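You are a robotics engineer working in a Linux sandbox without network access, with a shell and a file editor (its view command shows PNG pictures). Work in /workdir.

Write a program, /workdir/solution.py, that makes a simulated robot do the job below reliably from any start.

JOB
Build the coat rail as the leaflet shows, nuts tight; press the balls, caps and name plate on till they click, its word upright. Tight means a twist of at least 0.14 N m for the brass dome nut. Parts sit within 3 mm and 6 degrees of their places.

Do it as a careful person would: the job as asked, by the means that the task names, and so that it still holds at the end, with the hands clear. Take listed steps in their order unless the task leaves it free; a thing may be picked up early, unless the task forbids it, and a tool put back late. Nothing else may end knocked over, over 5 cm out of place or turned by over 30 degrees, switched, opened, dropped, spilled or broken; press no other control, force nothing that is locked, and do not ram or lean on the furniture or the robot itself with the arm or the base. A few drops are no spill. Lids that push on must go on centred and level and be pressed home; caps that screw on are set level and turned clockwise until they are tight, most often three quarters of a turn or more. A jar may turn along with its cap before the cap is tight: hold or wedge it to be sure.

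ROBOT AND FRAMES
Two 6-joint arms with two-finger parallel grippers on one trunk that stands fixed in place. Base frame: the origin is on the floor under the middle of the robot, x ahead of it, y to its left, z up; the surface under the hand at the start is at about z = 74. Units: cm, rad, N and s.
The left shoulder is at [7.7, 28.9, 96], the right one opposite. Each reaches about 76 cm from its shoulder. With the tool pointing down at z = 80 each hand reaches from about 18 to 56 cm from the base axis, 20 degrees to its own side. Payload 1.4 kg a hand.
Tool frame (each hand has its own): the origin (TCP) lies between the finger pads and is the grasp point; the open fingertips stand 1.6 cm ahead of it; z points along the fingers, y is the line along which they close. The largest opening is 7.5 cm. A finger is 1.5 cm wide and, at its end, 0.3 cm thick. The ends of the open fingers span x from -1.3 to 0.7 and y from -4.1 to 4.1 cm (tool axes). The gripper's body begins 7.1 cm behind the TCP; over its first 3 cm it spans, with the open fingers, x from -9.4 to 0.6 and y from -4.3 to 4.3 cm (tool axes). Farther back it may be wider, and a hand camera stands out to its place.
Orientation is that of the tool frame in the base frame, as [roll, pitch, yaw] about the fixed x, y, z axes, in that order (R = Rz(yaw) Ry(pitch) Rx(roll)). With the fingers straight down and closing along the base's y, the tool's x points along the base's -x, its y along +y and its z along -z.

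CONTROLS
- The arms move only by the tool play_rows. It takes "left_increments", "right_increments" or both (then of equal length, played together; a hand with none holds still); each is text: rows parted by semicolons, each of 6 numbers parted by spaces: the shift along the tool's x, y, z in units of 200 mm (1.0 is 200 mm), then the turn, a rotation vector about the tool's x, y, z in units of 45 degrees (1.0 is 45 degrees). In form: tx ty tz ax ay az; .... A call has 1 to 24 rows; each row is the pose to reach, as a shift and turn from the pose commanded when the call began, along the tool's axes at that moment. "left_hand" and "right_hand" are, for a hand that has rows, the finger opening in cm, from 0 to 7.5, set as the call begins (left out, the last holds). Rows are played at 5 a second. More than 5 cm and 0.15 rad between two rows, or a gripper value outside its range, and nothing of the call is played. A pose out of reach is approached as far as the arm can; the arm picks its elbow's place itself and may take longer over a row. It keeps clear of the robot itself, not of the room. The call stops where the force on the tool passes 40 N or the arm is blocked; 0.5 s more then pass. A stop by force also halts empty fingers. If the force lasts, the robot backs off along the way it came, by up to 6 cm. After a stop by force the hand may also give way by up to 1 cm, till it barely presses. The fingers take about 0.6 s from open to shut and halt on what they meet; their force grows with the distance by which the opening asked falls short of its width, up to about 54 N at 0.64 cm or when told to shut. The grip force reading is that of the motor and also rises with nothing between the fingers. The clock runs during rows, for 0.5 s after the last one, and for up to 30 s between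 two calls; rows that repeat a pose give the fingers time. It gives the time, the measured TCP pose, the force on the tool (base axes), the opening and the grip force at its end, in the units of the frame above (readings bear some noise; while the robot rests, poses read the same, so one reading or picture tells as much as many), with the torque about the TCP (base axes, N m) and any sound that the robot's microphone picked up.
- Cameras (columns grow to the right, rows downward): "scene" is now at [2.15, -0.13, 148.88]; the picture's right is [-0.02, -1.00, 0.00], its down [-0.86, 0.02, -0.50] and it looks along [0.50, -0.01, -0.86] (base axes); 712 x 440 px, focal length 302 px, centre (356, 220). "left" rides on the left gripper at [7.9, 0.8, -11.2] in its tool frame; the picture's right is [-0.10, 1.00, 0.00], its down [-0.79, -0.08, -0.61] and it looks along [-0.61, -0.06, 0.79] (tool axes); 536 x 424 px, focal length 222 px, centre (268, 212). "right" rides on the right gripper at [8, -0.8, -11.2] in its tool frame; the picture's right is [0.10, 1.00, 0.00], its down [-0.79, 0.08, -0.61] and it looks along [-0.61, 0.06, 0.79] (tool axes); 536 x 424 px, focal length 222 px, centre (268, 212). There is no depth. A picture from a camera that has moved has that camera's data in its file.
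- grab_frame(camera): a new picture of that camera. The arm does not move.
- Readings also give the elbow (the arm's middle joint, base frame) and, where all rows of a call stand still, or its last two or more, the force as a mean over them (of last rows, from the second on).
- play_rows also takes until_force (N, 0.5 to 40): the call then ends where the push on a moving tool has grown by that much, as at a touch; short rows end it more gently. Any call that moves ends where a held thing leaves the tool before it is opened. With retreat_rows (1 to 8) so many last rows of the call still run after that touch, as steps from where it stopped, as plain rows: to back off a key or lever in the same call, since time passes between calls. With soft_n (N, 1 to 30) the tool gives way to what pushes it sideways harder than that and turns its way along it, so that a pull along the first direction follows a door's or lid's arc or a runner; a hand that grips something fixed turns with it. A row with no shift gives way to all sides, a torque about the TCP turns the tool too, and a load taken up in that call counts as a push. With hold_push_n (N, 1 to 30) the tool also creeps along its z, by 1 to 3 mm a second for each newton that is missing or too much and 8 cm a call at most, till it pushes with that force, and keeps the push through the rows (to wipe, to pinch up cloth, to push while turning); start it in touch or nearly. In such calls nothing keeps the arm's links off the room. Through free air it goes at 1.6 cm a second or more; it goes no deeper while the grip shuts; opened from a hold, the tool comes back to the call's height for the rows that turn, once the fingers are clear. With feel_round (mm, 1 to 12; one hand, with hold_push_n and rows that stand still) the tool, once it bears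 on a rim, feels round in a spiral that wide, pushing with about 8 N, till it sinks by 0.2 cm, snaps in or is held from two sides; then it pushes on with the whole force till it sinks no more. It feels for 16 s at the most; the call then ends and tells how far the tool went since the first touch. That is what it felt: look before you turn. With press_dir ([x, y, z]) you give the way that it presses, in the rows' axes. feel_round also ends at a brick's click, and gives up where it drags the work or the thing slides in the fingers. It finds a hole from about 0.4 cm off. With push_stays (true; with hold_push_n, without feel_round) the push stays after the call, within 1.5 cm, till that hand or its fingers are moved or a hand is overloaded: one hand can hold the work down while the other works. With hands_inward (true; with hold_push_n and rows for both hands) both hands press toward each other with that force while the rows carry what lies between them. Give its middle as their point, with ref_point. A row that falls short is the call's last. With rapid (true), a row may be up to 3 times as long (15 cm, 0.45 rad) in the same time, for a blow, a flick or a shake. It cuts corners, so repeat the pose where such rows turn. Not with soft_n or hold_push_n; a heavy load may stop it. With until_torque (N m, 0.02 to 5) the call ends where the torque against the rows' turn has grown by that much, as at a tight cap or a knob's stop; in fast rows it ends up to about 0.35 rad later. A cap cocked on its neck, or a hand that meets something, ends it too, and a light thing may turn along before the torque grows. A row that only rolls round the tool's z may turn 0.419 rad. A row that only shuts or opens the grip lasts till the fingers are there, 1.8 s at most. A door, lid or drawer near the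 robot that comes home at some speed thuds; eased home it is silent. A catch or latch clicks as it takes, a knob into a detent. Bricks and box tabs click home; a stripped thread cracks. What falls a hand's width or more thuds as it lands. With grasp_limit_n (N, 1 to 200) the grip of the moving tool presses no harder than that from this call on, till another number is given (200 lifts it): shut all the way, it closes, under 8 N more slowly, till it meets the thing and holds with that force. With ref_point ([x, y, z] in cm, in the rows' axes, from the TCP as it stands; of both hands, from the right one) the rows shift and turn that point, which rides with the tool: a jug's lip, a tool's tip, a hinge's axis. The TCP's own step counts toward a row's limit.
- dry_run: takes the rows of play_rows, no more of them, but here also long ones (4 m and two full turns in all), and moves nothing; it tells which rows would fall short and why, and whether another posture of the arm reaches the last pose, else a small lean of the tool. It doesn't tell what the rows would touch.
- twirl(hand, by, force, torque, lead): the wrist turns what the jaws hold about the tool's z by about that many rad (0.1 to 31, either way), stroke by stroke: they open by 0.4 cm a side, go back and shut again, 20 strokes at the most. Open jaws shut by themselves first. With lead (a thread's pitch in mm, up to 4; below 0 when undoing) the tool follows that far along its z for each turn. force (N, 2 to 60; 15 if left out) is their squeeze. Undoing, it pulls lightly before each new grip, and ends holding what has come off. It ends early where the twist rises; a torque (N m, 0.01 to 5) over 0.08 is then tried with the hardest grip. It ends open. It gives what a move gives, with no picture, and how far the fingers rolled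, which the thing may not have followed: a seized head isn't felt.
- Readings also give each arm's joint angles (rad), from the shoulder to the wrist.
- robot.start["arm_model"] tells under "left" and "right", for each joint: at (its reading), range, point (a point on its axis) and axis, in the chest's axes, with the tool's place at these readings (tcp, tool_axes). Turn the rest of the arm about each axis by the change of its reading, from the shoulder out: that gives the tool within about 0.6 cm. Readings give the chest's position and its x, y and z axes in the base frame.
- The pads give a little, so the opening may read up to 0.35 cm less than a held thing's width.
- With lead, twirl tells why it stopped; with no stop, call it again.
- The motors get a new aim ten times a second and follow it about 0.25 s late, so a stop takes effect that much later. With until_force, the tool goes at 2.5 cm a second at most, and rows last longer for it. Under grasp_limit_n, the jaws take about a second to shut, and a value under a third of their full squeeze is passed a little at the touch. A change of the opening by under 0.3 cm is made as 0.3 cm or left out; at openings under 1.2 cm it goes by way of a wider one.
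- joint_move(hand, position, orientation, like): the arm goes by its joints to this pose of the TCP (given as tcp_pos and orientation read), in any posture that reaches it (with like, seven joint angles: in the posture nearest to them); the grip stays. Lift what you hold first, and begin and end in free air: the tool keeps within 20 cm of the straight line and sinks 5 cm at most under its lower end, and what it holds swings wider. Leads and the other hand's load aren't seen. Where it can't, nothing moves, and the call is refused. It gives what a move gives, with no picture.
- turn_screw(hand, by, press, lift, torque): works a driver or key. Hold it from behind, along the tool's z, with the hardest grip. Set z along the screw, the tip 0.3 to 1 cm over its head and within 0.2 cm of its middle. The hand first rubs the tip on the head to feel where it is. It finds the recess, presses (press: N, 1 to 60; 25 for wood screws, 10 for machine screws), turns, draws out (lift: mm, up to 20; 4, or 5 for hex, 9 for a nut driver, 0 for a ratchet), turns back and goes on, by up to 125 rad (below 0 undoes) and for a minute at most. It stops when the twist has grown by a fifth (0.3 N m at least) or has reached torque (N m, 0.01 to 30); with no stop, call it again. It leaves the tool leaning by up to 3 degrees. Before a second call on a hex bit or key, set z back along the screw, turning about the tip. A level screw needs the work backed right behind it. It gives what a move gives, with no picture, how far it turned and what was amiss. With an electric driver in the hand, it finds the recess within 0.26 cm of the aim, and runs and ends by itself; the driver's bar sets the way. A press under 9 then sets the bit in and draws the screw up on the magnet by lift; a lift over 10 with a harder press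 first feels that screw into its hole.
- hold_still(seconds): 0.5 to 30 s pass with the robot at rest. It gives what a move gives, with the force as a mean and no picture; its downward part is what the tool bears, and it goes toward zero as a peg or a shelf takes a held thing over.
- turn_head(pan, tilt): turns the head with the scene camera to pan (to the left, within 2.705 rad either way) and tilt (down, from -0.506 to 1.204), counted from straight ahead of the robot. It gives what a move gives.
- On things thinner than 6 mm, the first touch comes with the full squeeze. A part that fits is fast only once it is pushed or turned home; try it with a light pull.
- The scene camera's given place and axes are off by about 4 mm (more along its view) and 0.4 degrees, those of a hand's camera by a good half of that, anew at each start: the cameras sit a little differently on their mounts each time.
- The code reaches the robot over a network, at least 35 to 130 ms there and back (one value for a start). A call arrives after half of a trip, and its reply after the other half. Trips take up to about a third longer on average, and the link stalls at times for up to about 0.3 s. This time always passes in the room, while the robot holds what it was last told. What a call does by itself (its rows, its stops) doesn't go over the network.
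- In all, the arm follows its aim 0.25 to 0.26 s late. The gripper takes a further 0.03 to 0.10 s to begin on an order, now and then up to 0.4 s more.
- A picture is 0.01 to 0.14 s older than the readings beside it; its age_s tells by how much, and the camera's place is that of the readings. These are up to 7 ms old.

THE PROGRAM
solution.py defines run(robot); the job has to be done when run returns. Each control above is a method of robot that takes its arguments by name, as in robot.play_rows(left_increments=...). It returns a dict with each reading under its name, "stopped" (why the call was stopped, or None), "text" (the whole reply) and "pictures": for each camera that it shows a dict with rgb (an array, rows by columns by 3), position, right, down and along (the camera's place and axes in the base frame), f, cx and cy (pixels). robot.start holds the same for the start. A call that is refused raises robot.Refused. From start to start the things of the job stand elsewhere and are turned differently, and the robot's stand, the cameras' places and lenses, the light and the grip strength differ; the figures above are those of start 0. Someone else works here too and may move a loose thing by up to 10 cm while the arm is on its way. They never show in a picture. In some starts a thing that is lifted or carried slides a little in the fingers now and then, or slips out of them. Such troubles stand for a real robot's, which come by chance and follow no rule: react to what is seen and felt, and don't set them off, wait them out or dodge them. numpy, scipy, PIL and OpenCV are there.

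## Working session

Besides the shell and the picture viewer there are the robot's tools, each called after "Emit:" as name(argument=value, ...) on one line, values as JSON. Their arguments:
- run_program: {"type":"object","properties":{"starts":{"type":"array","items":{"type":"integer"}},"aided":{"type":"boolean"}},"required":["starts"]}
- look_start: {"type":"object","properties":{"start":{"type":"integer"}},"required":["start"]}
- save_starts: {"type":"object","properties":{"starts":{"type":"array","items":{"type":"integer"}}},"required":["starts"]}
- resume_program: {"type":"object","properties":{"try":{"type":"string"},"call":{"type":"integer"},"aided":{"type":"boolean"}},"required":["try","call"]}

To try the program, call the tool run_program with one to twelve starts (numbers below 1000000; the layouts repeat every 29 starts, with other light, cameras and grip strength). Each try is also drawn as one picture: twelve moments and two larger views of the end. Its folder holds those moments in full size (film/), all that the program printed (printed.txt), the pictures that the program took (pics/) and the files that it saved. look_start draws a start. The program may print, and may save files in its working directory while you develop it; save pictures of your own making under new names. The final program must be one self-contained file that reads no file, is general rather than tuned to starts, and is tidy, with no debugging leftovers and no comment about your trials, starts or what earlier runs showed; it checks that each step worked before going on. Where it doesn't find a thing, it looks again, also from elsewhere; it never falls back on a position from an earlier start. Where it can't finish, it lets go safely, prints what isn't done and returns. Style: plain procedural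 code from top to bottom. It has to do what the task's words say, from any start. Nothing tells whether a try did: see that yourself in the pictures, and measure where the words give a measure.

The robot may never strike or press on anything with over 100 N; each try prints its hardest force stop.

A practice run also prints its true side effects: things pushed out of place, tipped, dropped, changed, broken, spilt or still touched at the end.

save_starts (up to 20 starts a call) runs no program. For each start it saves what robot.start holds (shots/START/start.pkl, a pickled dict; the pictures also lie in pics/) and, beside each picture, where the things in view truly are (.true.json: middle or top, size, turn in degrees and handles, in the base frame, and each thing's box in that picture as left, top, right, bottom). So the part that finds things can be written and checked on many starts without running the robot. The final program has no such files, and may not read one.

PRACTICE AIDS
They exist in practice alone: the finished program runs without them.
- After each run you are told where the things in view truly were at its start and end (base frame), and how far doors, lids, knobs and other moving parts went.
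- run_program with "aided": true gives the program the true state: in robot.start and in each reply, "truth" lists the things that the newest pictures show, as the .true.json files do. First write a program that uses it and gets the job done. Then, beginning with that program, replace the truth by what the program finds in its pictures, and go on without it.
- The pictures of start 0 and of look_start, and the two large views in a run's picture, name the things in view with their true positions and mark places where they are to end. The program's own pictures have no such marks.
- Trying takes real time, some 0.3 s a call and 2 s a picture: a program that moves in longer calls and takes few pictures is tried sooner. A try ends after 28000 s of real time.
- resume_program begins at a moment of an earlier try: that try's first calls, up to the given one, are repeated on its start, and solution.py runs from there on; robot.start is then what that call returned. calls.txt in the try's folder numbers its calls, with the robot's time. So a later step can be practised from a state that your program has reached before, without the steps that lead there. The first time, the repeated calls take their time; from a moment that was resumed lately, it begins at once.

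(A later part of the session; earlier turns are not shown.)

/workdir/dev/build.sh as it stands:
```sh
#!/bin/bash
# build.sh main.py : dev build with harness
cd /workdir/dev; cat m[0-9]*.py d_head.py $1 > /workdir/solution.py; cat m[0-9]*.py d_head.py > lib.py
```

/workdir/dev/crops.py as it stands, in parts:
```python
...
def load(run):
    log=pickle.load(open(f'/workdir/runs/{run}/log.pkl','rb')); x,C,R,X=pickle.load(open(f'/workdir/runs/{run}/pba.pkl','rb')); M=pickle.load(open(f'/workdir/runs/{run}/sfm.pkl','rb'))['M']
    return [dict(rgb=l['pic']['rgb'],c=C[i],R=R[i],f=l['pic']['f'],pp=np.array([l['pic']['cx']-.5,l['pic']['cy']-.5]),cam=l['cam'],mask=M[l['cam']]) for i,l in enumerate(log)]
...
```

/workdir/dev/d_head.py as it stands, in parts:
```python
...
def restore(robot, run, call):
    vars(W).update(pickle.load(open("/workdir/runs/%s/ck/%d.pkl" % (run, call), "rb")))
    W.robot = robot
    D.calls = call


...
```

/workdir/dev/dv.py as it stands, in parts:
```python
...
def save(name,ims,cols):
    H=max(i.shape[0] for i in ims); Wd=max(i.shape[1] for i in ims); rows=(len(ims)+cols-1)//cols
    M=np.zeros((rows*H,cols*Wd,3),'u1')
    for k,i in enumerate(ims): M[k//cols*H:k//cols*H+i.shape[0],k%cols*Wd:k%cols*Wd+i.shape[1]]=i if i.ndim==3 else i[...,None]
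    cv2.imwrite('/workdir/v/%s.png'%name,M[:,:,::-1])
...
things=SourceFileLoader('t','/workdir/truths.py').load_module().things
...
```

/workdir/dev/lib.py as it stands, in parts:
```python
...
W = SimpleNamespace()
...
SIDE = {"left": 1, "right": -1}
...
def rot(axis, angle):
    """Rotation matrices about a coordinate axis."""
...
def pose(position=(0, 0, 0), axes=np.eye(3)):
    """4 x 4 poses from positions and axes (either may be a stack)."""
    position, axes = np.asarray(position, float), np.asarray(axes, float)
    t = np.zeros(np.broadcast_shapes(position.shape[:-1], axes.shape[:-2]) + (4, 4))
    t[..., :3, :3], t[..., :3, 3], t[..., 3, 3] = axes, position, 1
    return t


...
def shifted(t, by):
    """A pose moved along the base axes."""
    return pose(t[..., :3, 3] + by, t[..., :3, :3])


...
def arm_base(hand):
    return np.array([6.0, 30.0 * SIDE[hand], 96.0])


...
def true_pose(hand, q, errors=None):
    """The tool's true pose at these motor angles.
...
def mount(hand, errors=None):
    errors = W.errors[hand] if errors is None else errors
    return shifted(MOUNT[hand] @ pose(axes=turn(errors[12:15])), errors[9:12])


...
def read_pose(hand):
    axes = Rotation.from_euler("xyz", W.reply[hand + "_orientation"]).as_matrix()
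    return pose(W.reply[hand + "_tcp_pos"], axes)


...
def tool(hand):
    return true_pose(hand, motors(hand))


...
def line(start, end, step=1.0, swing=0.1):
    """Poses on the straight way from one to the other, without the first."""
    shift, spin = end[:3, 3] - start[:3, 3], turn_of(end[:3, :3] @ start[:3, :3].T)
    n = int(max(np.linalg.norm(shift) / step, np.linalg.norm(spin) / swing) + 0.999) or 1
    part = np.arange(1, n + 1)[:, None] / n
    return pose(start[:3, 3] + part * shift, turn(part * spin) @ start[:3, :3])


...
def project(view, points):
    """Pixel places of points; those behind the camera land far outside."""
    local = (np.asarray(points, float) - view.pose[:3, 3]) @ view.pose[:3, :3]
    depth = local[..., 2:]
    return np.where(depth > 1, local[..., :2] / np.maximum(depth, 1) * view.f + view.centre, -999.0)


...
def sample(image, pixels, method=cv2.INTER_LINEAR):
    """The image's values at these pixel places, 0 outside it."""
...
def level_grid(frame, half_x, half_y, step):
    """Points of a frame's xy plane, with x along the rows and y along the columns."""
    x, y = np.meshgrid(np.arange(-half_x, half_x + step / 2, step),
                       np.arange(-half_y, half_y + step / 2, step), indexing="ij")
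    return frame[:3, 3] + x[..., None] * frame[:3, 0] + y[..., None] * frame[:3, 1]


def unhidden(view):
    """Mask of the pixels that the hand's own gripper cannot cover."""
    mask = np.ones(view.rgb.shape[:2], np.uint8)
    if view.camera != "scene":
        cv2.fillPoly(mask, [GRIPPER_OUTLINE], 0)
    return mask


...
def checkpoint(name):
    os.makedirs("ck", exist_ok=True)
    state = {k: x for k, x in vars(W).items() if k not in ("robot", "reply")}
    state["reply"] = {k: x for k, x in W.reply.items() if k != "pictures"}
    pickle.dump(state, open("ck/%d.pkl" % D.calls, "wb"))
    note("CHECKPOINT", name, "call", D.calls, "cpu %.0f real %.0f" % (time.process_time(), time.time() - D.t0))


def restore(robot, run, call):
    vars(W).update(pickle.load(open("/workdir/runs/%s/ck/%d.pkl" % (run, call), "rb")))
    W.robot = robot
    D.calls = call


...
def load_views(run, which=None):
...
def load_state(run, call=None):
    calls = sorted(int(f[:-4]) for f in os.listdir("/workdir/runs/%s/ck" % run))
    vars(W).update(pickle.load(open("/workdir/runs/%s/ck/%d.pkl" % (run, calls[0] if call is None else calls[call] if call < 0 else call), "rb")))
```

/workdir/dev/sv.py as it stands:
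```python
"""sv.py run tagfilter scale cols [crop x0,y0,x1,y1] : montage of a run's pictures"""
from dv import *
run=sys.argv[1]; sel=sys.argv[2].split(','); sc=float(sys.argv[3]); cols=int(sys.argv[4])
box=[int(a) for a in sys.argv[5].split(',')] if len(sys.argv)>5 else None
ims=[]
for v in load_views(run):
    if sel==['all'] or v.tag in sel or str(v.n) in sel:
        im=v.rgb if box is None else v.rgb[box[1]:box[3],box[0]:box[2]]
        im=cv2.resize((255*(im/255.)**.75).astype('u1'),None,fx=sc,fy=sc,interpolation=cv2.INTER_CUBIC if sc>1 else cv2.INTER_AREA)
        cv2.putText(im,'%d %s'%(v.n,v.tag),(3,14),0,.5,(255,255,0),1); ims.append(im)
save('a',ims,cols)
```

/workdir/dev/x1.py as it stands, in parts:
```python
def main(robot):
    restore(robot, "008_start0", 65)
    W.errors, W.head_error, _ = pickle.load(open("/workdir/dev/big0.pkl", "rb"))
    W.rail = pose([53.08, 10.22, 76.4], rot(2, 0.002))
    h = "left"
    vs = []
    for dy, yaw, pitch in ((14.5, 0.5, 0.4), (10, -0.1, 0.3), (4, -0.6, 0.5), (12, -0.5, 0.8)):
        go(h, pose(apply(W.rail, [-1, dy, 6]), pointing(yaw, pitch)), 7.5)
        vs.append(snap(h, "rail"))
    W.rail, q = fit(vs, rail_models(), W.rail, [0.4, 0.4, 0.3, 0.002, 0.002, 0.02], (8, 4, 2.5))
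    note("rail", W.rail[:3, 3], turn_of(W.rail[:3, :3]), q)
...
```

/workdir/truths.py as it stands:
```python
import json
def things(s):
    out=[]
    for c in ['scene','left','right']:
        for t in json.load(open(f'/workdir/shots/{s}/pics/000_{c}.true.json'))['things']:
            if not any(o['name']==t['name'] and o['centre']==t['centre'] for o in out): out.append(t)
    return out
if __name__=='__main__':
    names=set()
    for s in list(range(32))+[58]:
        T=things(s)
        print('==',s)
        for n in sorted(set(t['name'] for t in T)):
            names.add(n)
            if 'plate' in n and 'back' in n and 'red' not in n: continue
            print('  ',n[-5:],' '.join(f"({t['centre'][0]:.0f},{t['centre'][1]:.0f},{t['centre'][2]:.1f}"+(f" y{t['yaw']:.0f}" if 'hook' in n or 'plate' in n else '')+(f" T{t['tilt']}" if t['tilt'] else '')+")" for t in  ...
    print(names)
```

View /workdir/v/a.png

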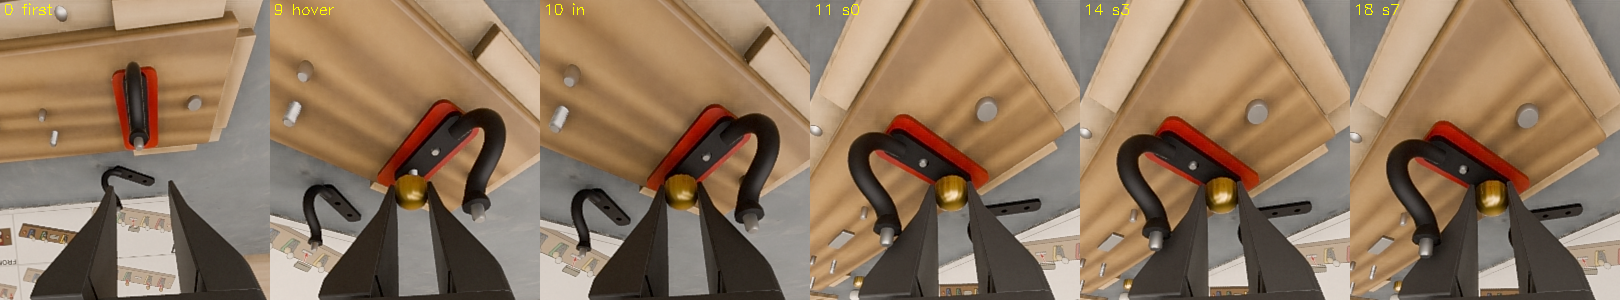

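```bash
cd /workdir/dev; python3 - <<'E'
s=open('d_head.py').read()
s=s.replace('''    vars(W).update(pickle.load(open("/workdir/runs/%s/ck/%d.pkl" % (run, call), "rb")))
    W.robot = robot
''','''    near = max(c for c in (int(f[:-4]) for f in os.listdir("/workdir/runs/%s/ck" % run)) if c <= call)
    vars(W).update(pickle.load(open("/workdir/runs/%s/ck/%d.pkl" % (run, near), "rb")))
    W.robot = robot
    if "left_tcp_pos" in robot.start:
        was, W.reply = W.reply, robot.start
        for hand in SIDE:
            if near != call or np.abs(np.subtract(was[hand + "_tcp_pos"], W.reply[hand + "_tcp_pos"])).max() > 0.4:
                W.aim[hand] = read_pose(hand)
''')
open('d_head.py','w').write(s)
E
./build.sh "x0.py x5.py"
```

```text
(no output)
```

Emit:
resume_program(try="018_start0", call=240, aided=true)

```text
start 0: the program ran to its end; ended at 502 s after 177 calls; force stops 0; side effects: none; picture: runs/020_start0/film.png
truly, at the start (base frame, cm): red back plate middle [40.7, 13.0, 75.7], turned -90.0 degrees; swan neck hook middle [48.6, 45.2, 77.3], turned 95.0 degrees; yellow back plate middle [40.7, 26.9, 75.7], turned -90.0 degrees; swan neck hook middle [66.1, 22.2, 77.3], turned -37.0 degrees; green back plate middle [40.7, 5.9, 75.7], turned -90.0 degrees; swan neck hook middle [47.9, 52.4, 77.3], turned 115.0 degrees; blue back plate middle [40.7, 19.9, 75.7], turned -90.0 degrees; swan neck hook middle [38.1, 47.3, 77.3], turned -8.0 degrees; brass dome nut middle [35.5, 3.9, 75.1], turned 83.0 degrees; white ball middle [55.3, -29.9, 75.9], turned 141.0 degrees; brass dome nut middle [38.0, -23.7, 74.9], turned -32.0 degrees; white ball middle [41.4, -37.6, 75.0], turned -2.0 degrees; brass dome nut middle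 [64.5, -8.5, 74.9], turned -35.0 degrees; white ball middle [45.9, 8.2, 75.1], turned -93.0 degrees; brass dome nut middle [40.3, 9.9, 75.6], turned 142.0 degrees; white ball middle [67.4, -16.5, 75.0], turned -115.0 degrees
truly, at the end (base frame, cm): red back plate middle [54.6, 24.5, 76.8], turned -88.0 degrees; swan neck hook middle [52.2, 50.9, 75.2], turned 121.0 degrees; yellow back plate middle [40.7, 26.9, 75.7], turned -90.0 degrees; swan neck hook middle [66.1, 22.2, 77.3], turned -37.0 degrees; green back plate middle [40.7, 5.9, 75.7], turned -90.0 degrees; swan neck hook middle [47.9, 52.5, 77.3], turned 114.0 degrees; blue back plate middle [40.7, 19.9, 75.7], turned -90.0 degrees; swan neck hook middle [43.0, 43.0, 74.8], turned 118.0 degrees; brass dome nut middle [35.5, 3.9, 75.1], turned 83.0 degrees; white ball middle [55.3, -29.9, 75.9], turned 141.0 degrees; brass dome nut middle [55.8, 24.5, 78.3], turned 23.0 degrees; white ball middle [56.2, 52.2, 75.1], turned -42.0 degrees; brass dome nut middle [64.5, -8.5, 74.9], turned -35.0 degrees; white ball middle [45.9, 8.2, 75.1], turned -93.0 degrees; brass dome nut middle [39.4, 10.1, 75.7], turned 157.0 degrees; white ball middle [67.4, -16.5, 75.0], turned -115.0 degrees
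```

```bash
cd /workdir; cut -c1-260 runs/020_start0/log.txt | sed 's/aim \[[^]]*\]//; s/grip .*//' | grep -v "truth brass" | grep -v "settled\|shut"; cd dev; python3 sv.py 020_start0 hover,in,after 1 6 130,30,400,270
```

```text
[244 330] tighten 0.10 -0.091 tool [54.714 24.723 78.918]  F [ 1.6 -1.1  3. ] T [0.04 0.06 0.34] gap 2.110 
[245 331] tighten 0.20 -0.203 tool [54.705 24.855 78.904]  F [ 1.2 -0.3  1.8] T [ 0.   -0.03  0.25] gap 2.070 
[246 332] tighten 0.30 -0.309 tool [54.767 24.898 78.954]  F [ 3.2 -0.9  0.1] T [0.09 0.11 0.11] gap 2.070 
[247 332] [([55.8, 24.5, 78.3], 23.0, 0)]
[248 333] tighten 0.40 -0.388 tool [54.799 24.872 78.938]  F [ 3.7 -0.3  1.5] T [0.   0.1  0.36] gap 2.030 
[249 334] tighten 0.50 -0.472 tool [54.762 24.799 78.936]  F [ 2.3 -0.2  1.2] T [0.   0.03 0.57] gap 2.070 
[250 334] tighten 0.60 -0.585 tool [54.705 24.906 78.871]  F [-2.6 -0.2  0.2] T [-0.05 -0.04  0.44] gap 2.110 
[251 334] [([55.8, 24.5, 78.3], 23.0, 0)]
[252 335] tighten 0.70 -0.696 tool [54.691 24.934 78.919]  F [1.7 0.  1.6] T [-0.06  0.02  0.36] gap 2.110 
[253 336] tighten 0.80 -0.806 tool [54.725 24.95  78.88 ]  F [-3.2  0.6  0. ] T [-0.06 -0.08  0.17] gap 2.070 
[254 337] tighten 0.90 -0.896 tool [54.81  25.011 78.915]  F [ 1.5 -0.5  1.4] T [-0.06 -0.03  0.32] gap 2.030 
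[255 337] [([55.8, 24.5, 78.3], 23.0, 0)]
[256 338] tighten 1.00 -0.975 tool [54.804 24.972 78.939]  F [ 2.1 -0.6  0.6] T [-0.09 -0.01  0.58] gap 2.070 
[257 339] tighten 1.10 -1.087 tool [54.72  25.004 78.892]  F [-2.3 -0.1 -0.5] T [-0.09  0.01  0.47] gap 2.070 
[258 340] tighten 1.20 -1.192 tool [54.675 25.064 78.866]  F [-2.9  0.1 -0.1] T [-0.13 -0.03  0.35] gap 2.110 
[259 340] [([55.8, 24.5, 78.3], 23.0, 0)]
[260 340] tighten 1.30 -1.308 tool [54.802 25.191 78.961]  F [ 1.7 -0.4 -0.4] T [-0.06  0.03  0.21] gap 2.070 
[261 341] tighten 1.40 -1.400 tool [54.838 25.054 78.942]  F [0.7 0.5 1. ] T [-0.09  0.05  0.28] gap 2.070 
[268 355] cap [ 56.371 -35.92   75.556] [0. 0. 0.] [0.487 0.523]
[270 356] cap [ 56.275 -36.04   75.548] [ 0.     0.    -0.001] [0.504]
[274 360] held [ 0.38  -0.001  1.926] [0.381 0.002 1.949] [ 0.     0.001 -0.   ] [0.48]
[278 365] goal [53.083 -9.002 78.248]
[279 366] z 1.00 tool [53.142 -9.056 79.307]  F [-0.4 -0.4  0. ] T [0.01 0.   0.02] gap 1.910 
[280 366] z 0.70 tool [53.148 -9.027 79.017]  F [-1.1 -0.5  1.6] T [0.   0.   0.03] gap 1.910 
[281 367] z 0.40 tool [53.148 -8.997 78.934]  F [-0.7 -0.2  5.8] T [-0.06  0.04  0.02] gap 1.910 
[282 368] z 0.10 tool [53.116 -8.998 78.857]  F [-0.7 -0.8 10.8] T [0.07 0.04 0.02] gap 1.910 
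[283 369] z -0.20 tool [53.113 -8.948 78.825]  F [-1.7 -1.  12.7] T [0.05 0.02 0.  ] gap 1.910 
[284 369] z -0.50 tool [53.189 -8.939 78.719]  F [-2.1 -0.4 11.7] T [0.06 0.04 0.  ] gap 1.910 
[285 370] z -0.80 tool [53.345 -8.792 78.562]  F [-2.6 -0.7 16.9] T [ 0.06 -0.03  0.01] gap 1.950 
[286 371] z -1.10 tool [53.344 -8.802 78.471]  F [-5.  -3.2 19.7] T [ 0.07 -0.15  0.  ] gap 1.950 
[287 372] z -1.40 tool [53.343 -8.792 78.401]  F [-7.2 -2.5 22.6] T [ 0.11 -0.19  0.  ] gap 1.950 
[288 373] z -1.70 tool [53.332 -8.783 78.353]  F [-5.8 -2.  26.3] T [ 0.09 -0.12 -0.02] gap 1.910 
[289 374] z -2.00 tool [53.298 -8.774 78.261]  F [-6.6 -2.8 28.7] T [ 0.11 -0.12  0.05] gap 1.910 
[290 374] z -2.30 tool [53.266 -8.835 78.031]  F [-7.5 -2.4 29.1] T [ 0.11 -0.13 -0.02] gap 1.910 
[291 375] z -2.60 tool [53.245 -8.878 77.779]  F [-8.4 -3.1 30.8] T [ 0.09 -0.15 -0.01] gap 1.910 
[292 376] z -2.90 tool [53.235 -8.97  77.668]  F [-9.3 -3.2 32.4] T [ 0.17 -0.21  0.01] gap 1.910 
[297 379] [([54.8, -8.9, 77.5], -62.0, 19), ([63.2, -25.3, 76.3], -92.0, 0)]
[301 383] name [39.122 -4.766 74.025] [-0.    0.    1.52] [0.14  0.353]
[303 384] name [39.199 -4.929 74.018] [-0.     0.     1.512] [0.265]
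[310 391] held [ 0.204 -0.019  1.926] [ 0.029 -0.019  1.957] [-0.001  0.001  0.011] [0.104]
[319 403] name [ 39.092 -11.938  73.955] [-0.     0.001  0.031] [0.309 0.333]
[321 404] name [ 39.072 -12.083  73.923] [-0.     0.002  0.022] [0.24]
[327 410] held [ 0.805 -0.049  1.829] [ 0.634 -0.001  1.969] [ 0.002  0.003 -0.012] [0.27]
[336 420] goal [52.439 10.374 78.178]
[337 420] z 1.00 tool [52.46  10.373 79.191]  F [-0.9 -0.5 -0.3] T [ 0.02 -0.01  0.  ] gap 5.500 
[338 421] z 0.70 tool [52.486 10.287 78.885]  F [ 2.1  2.4 -0.7] T [-0.05 -0.01  0.  ] gap 5.500 
[339 422] z 0.40 tool [52.485 10.327 78.589]  F [-1.5 -0.5  0.4] T [-0.01 -0.05  0.03] gap 5.500 
[340 423] z 0.10 tool [52.629 10.442 78.566]  F [-0.1  1.5  2.5] T [-0.01  0.02 -0.01] gap 5.500 
[341 424] z -0.20 tool [52.745 10.448 78.528]  F [-0.6  0.2  4.7] T [-0.05  0.04 -0.02] gap 5.500 
[342 424] z -0.50 tool [52.884 10.466 78.437]  F [-2.1 -0.1  6.7] T [-0.16  0.05 -0.05] gap 5.500 
[343 425] z -0.80 tool [52.928 10.472 78.421]  F [-2.2  0.2  7.5] T [-0.15  0.08 -0.03] gap 5.500 
[344 426] z -1.10 tool [52.955 10.5   78.321]  F [-4.9 -2.8  9. ] T [-0.15  0.06 -0.1 ] gap 5.500 
[345 427] z -1.40 tool [52.999 10.517 78.263]  F [-5.9 -1.6 13.1] T [-0.07  0.15 -0.02] gap 5.500 
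[346 428] z -1.70 tool [53.009 10.527 78.222]  F [-7.  -2.3 16.4] T [0.27 0.18 0.17] gap 5.500 
[347 428] z -2.00 tool [52.966 10.505 78.145]  F [-8.2 -4.5 19.3] T [0.34 0.18 0.21] gap 5.500 
[348 429] z -2.30 tool [52.953 10.515 78.092]  F [-11.8  -5.5  20.3] T [0.36 0.21 0.17] gap 5.500 
[349 430] z -2.60 tool [52.973 10.515 78.05 ]  F [-12.5  -6.   22.5] T [0.39 0.2  0.23] gap 5.500 
[350 431] z -2.90 tool [53.615 10.835 77.916]  F [-7.2 -1.7 18.5] T [-0.38  0.19 -0.17] gap 5.500 
[355 434] []
[359 440] ball [ 40.752 -37.298  74.001] [-0. -0. -0.] [0.506 0.45 ]
[361 441] ball [ 40.681 -37.368  74.001] [-0. -0. -0.] [0.222]
[368 447] held [0.392 0.018 2.   ] [ 0.479 -0.022  1.979] [ 0.  0. -0.] [0.201]
[379 465] hook [45.037 45.477 73.808] [-0.016 -0.002 -3.048] [0.593 0.539 0.627]
[383 471] ball [ 37.999 -10.068  74.012] [-0. -0. -0.] [0.52  0.609]
[385 473] ball [ 37.953 -10.121  74.016] [-0. -0. -0.] [0.472]
[392 479] held [ 0.317 -0.014  1.988] [0.338 0.03  1.981] [-0.    -0.     0.001] [0.303]
[398 487] goal [49.117 45.783 81.755]
[399 488] z 1.00 tool [49.24  45.751 82.729]  F [ 2.8  0.4 -0.7] T [-0.03  0.01  0.01] gap 2.110 
[400 489] z 0.70 tool [49.225 45.787 82.356]  F [ 0.1 -0.4  0.4] T [ 0.03  0.01 -0.02] gap 2.110 
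[401 490] z 0.40 tool [49.172 45.766 82.086]  F [0.9 0.6 1. ] T [-0.02  0.04 -0.02] gap 2.110 
[402 490] z 0.10 tool [49.159 45.794 81.838]  F [ 0.1 -1.2  0.5] T [ 0.03  0.06 -0.01] gap 2.110 
[403 491] z -0.20 tool [49.167 45.784 81.717]  F [ 0.6 -0.3  4.8] T [0.01 0.01 0.01] gap 2.110 
[404 492] z -0.50 tool [49.156 45.803 81.627]  F [-0.9 -1.1  9.6] T [0.04 0.08 0.  ] gap 2.110 
[405 493] z -0.80 tool [49.314 45.813 81.526]  F [-1.2 -0.6 15.6] T [-0.04  0.07 -0.01] gap 2.110 
[406 494] z -1.10 tool [49.652 45.844 81.476]  F [-3.2 -1.9 16.6] T [ 0.02  0.17 -0.01] gap 2.110 
[407 494] z -1.40 tool [49.98  45.895 81.398]  F [-2.9 -1.7 17. ] T [ 0.03  0.21 -0.05] gap 2.110 
[408 495] z -1.70 tool [50.786 46.124 81.238]  F [-0.5 -0.4 15.2] T [0.05 0.22 0.  ] gap 2.110 
[409 496] z -2.00 tool [51.115 46.273 81.166]  F [ 0.  -0.4 15.9] T [0.02 0.18 0.  ] gap 2.110 
[410 497] z -2.30 tool [51.642 46.363 80.926]  F [ 1.3 -0.9 13.4] T [0.01 0.14 0.  ] gap 2.110 
[411 498] z -2.60 tool [52.168 46.532 80.647]  F [ 3.2 -0.2 11.7] T [ 0.02  0.13 -0.01] gap 2.110 
[412 498] z -2.90 tool [52.377 46.601 80.484]  F [ 1.7 -0.3 12.3] T [ 0.06  0.1  -0.02] gap 2.110 
[417 502] [([55.3, -29.9, 75.9], 141.0, 0), ([56.2, 52.2, 75.1], -42.0, 89), ([45.9, 8.2, 75.1], -93.0, 90), ([67.4, -16.5, 75.0], -115.0, 0)]
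[417 502] END cpu 2 real 220
```

View /workdir/v/a.png

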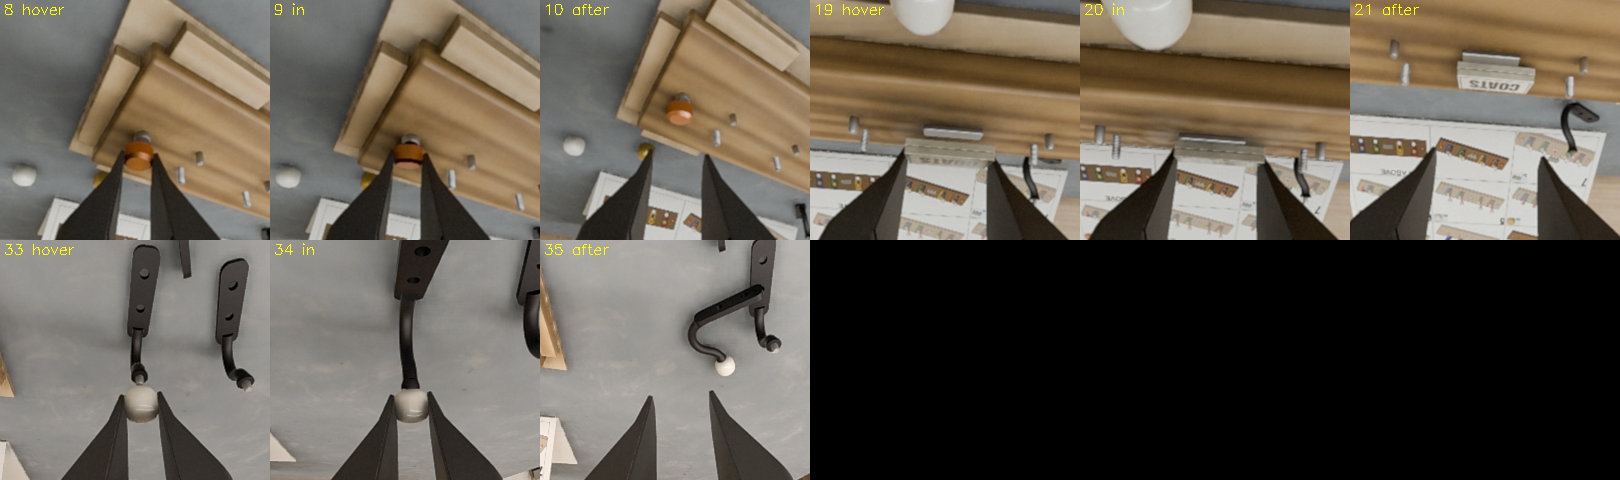

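```bash
cd /workdir
cd dev; python3 - <<'E'
from dv import *
W.errors={h:np.zeros(15) for h in SIDE}
rows=[]
for s in range(29):
    T=things(s)
    for t in T:
        c=np.array(t['centre']); r=min(np.hypot(*(c-arm_base(h))[:2]) for h in SIDE)
        if r>64 or c[0]<27 or c[1]<-44 or c[1]>66: rows.append((s,t['name'][-5:],c.tolist(),round(r),t['yaw'],t['tilt']))
for r in rows: print(r)
for s in range(29):
    T=things(s); P=[t for t in T if 'back' in t['name']]
    print(s,np.mean([t['centre'] for t in P],0).round(0)[:2],P[0]['yaw'],end=' | ')
E
```

```text
(1, ' ball', [69.7, -10.9, 75.0], 67, -158.0, 0)
(2, ' hook', [64.2, 68.9, 77.3], 70, -170.0, 0)
(2, ' hook', [55.1, 66.6, 77.3], 61, -78.0, 0)
(2, 'e nut', [25.5, 0.9, 74.9], 35, -132.0, 0)
(2, ' ball', [21.0, -3.1, 75.0], 31, 64.0, 0)
(3, ' ball', [26.6, -5.3, 75.0], 32, -32.0, 0)
(4, ' hook', [57.6, 70.8, 77.3], 66, 165.0, 0)
(4, ' hook', [43.5, 73.1, 77.3], 57, -71.0, 0)
(4, ' ball', [65.5, 4.5, 75.0], 65, 158.0, 0)
(5, 'e nut', [26.8, -28.1, 74.9], 21, -165.0, 0)
(5, ' ball', [19.4, 5.5, 75.0], 28, 136.0, 0)
(5, 'e nut', [20.1, -11.4, 74.9], 23, -146.0, 0)
(5, ' ball', [26.4, -20.9, 75.0], 22, 142.0, 0)
(6, ' hook', [62.5, 75.8, 77.3], 73, -113.0, 0)
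(7, ' hook', [25.1, 44.2, 77.3], 24, -77.0, 0)
(7, ' hook', [69.2, 56.2, 77.3], 68, -119.0, 0)
(8, ' ball', [25.9, 3.9, 75.0], 33, -101.0, 0)
(9, ' hook', [79.7, 41.4, 77.3], 75, 12.0, 0)
(9, ' hook', [73.5, 42.2, 77.3], 69, 16.0, 0)
(9, 'e nut', [75.1, -31.7, 74.9], 69, 73.0, 0)
(10, ' hook', [80.1, 47.1, 77.3], 76, -48.0, 0)
(10, 'e nut', [70.2, -22.1, 74.9], 65, -1.0, 0)
(11, ' ball', [25.8, 0.0, 75.0], 36, 15.0, 0)
(12, ' hook', [31.3, 76.9, 77.3], 53, 96.0, 0)
(12, ' hook', [45.0, 67.8, 77.3], 54, 10.0, 0)
(13, ' hook', [30.5, 69.2, 77.3], 46, -46.0, 0)
(13, ' hook', [70.0, 53.3, 77.3], 68, -84.0, 0)
(13, 'e nut', [26.1, -4.8, 74.9], 32, -23.0, 0)
(14, 'e nut', [25.1, -0.8, 74.9], 35, 110.0, 0)
(14, ' ball', [25.3, -14.0, 75.0], 25, 137.0, 0)
(15, 'plate', [25.3, 24.3, 75.7], 20, -90.0, 0)
(15, 'plate', [25.2, 38.3, 75.7], 21, -90.0, 0)
(15, 'plate', [25.3, 17.3, 75.7], 23, -90.0, 0)
(15, 'plate', [25.3, 31.3, 75.7], 19, -90.0, 0)
(15, 'e nut', [25.3, 22.8, 76.7], 21, 148.0, 0)
(16, ' hook', [33.9, 67.2, 77.3], 46, 132.0, 0)
(17, ' ball', [26.5, -10.3, 75.0], 28, -19.0, 0)
(17, 'e nut', [24.5, 2.7, 74.9], 33, -35.0, 0)
(18, 'e nut', [21.4, 12.7, 75.1], 23, 129.0, 90)
(19, ' ball', [26.1, 0.3, 75.0], 36, 150.0, 0)
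(20, ' ball', [69.9, -34.2, 75.0], 64, 80.0, 0)
(20, ' ball', [75.2, -15.7, 75.0], 71, 144.0, 0)
(21, ' hook', [50.1, 71.6, 77.3], 61, 70.0, 0)
(21, ' hook', [76.5, 41.6, 77.3], 71, -77.0, 0)
(21, ' hook', [61.8, 64.0, 77.3], 65, 1.0, 0)
(21, ' ball', [66.6, 0.0, 75.0], 68, -42.0, 0)
(22, ' ball', [70.7, -27.6, 75.0], 65, 134.0, 180)
(24, ' hook', [23.9, 53.7, 77.3], 30, -174.0, 0)
(24, 'plate', [26.2, 17.9, 75.7], 24, -97.0, 0)
(24, 'e nut', [20.7, 6.7, 74.9], 28, 8.0, 0)
(24, 'e nut', [26.7, -20.3, 74.9], 23, -78.0, 0)
(24, 'e nut', [24.7, 23.0, 76.6], 20, 180.0, 20)
(25, ' hook', [73.7, 54.5, 77.3], 72, -44.0, 0)
(25, 'e nut', [68.4, -13.6, 74.9], 65, 30.0, 0)
(28, 'plate', [24.9, 5.7, 75.7], 31, -89.0, 0)
(28, 'plate', [24.8, 19.7, 75.7], 21, -89.0, 0)
(28, ' hook', [25.0, 32.3, 77.3], 19, -119.0, 0)
(28, 'plate', [25.0, -1.3, 75.7], 34, -89.0, 0)
(28, 'plate', [24.9, 12.7, 75.7], 26, -89.0, 0)
(28, ' ball', [24.2, -12.4, 75.1], 25, -5.0, 90)
0 [41. 16.] -90.0 | 1 [37. 18.] -93.0 | 2 [28. 30.] -91.0 | 3 [35. 30.] -92.0 | 4 [38. 32.] -90.0 | 5 [29. 19.] -87.0 | 6 [30. 34.] -87.0 | 7 [29. 21.] -92.0 | 8 [32. 32.] -92.0 | 9 [48. 14.] -90.0 | 10 [43. 19.] -91.0 | 11 [33. 18.] -92.0 | 12 [31. 31.] -89.0 | 13 [31. 25.] -89.0 | 14 [34. 20.] -92.0 | 15 [25. 28.] -90.0 | 16 [32. 24.] -101.0 | 17 [35. 16.] -93.0 | 18 [29. 27.] -89.0 | 19 [33. 22.] -81.0 | 20 [48. 19.] -80.0 | 21 [35. 26.] -93.0 | 22 [30. 19.] -86.0 | 23 [33. 28.] -88.0 | 24 [27. 28.] -97.0 | 25 [38. 32.] -96.0 | 26 [30. 17.] -92.0 | 27 [40.  5.] -95.0 | 28 [25.  9.] -89.0 | 
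```

```bash
cd /workdir/dev; cat > t3.py <<'E'
from dv import *
load_state('008_start0'); W.errors,W.head_error,poses=pickle.load(open('big0.pkl','rb'))
V=load_views('008_start0')
for v in V[1:]: v.tool=true_pose(v.camera,v.q); v.pose=v.tool@mount(v.camera)
def ortho(T,hx,hy,sc,z):
    g=level_grid(shifted(T,[0,0,z-T[2,3]]),hx,hy,1/sc); best=np.zeros(g.shape[:2]); im=np.zeros(g.shape,'u1')
    for v in V[1:]:
        px=project(v,g); d=v.pose[:3,3]-g; w=sample(unhidden(v),px,0)*(d[...,2]/np.linalg.norm(d,axis=-1))**6/np.linalg.norm(d,axis=-1)
        m=w>best; im[m]=sample(v.rgb,px)[m]; best=np.maximum(best,w)
    im=im[::-1,::-1].copy()
    for y in range(-int(hy),int(hy)+1,2): c=int((hy-y)*sc); cv2.line(im,(c,0),(c,6),(255,0,0)); cv2.putText(im,str(y),(c-6,18),0,.35,(255,0,0))
    for x in range(-int(hx),int(hx)+1,1): c=int((hx-x)*sc); cv2.line(im,(0,c),(6,c),(255,0,0)); cv2.putText(im,str(x),(8,c+4),0,.35,(255,0,0))
    return im
save('a',[ortho(pose([53.3,10.35,76.3]),8,24,28,75.6), ortho(pose([53.8,-30.1,75],rot(2,-.017)),11,9,20,75.6)],1)
E
python3 t3.py
```

```text
(no output)
```

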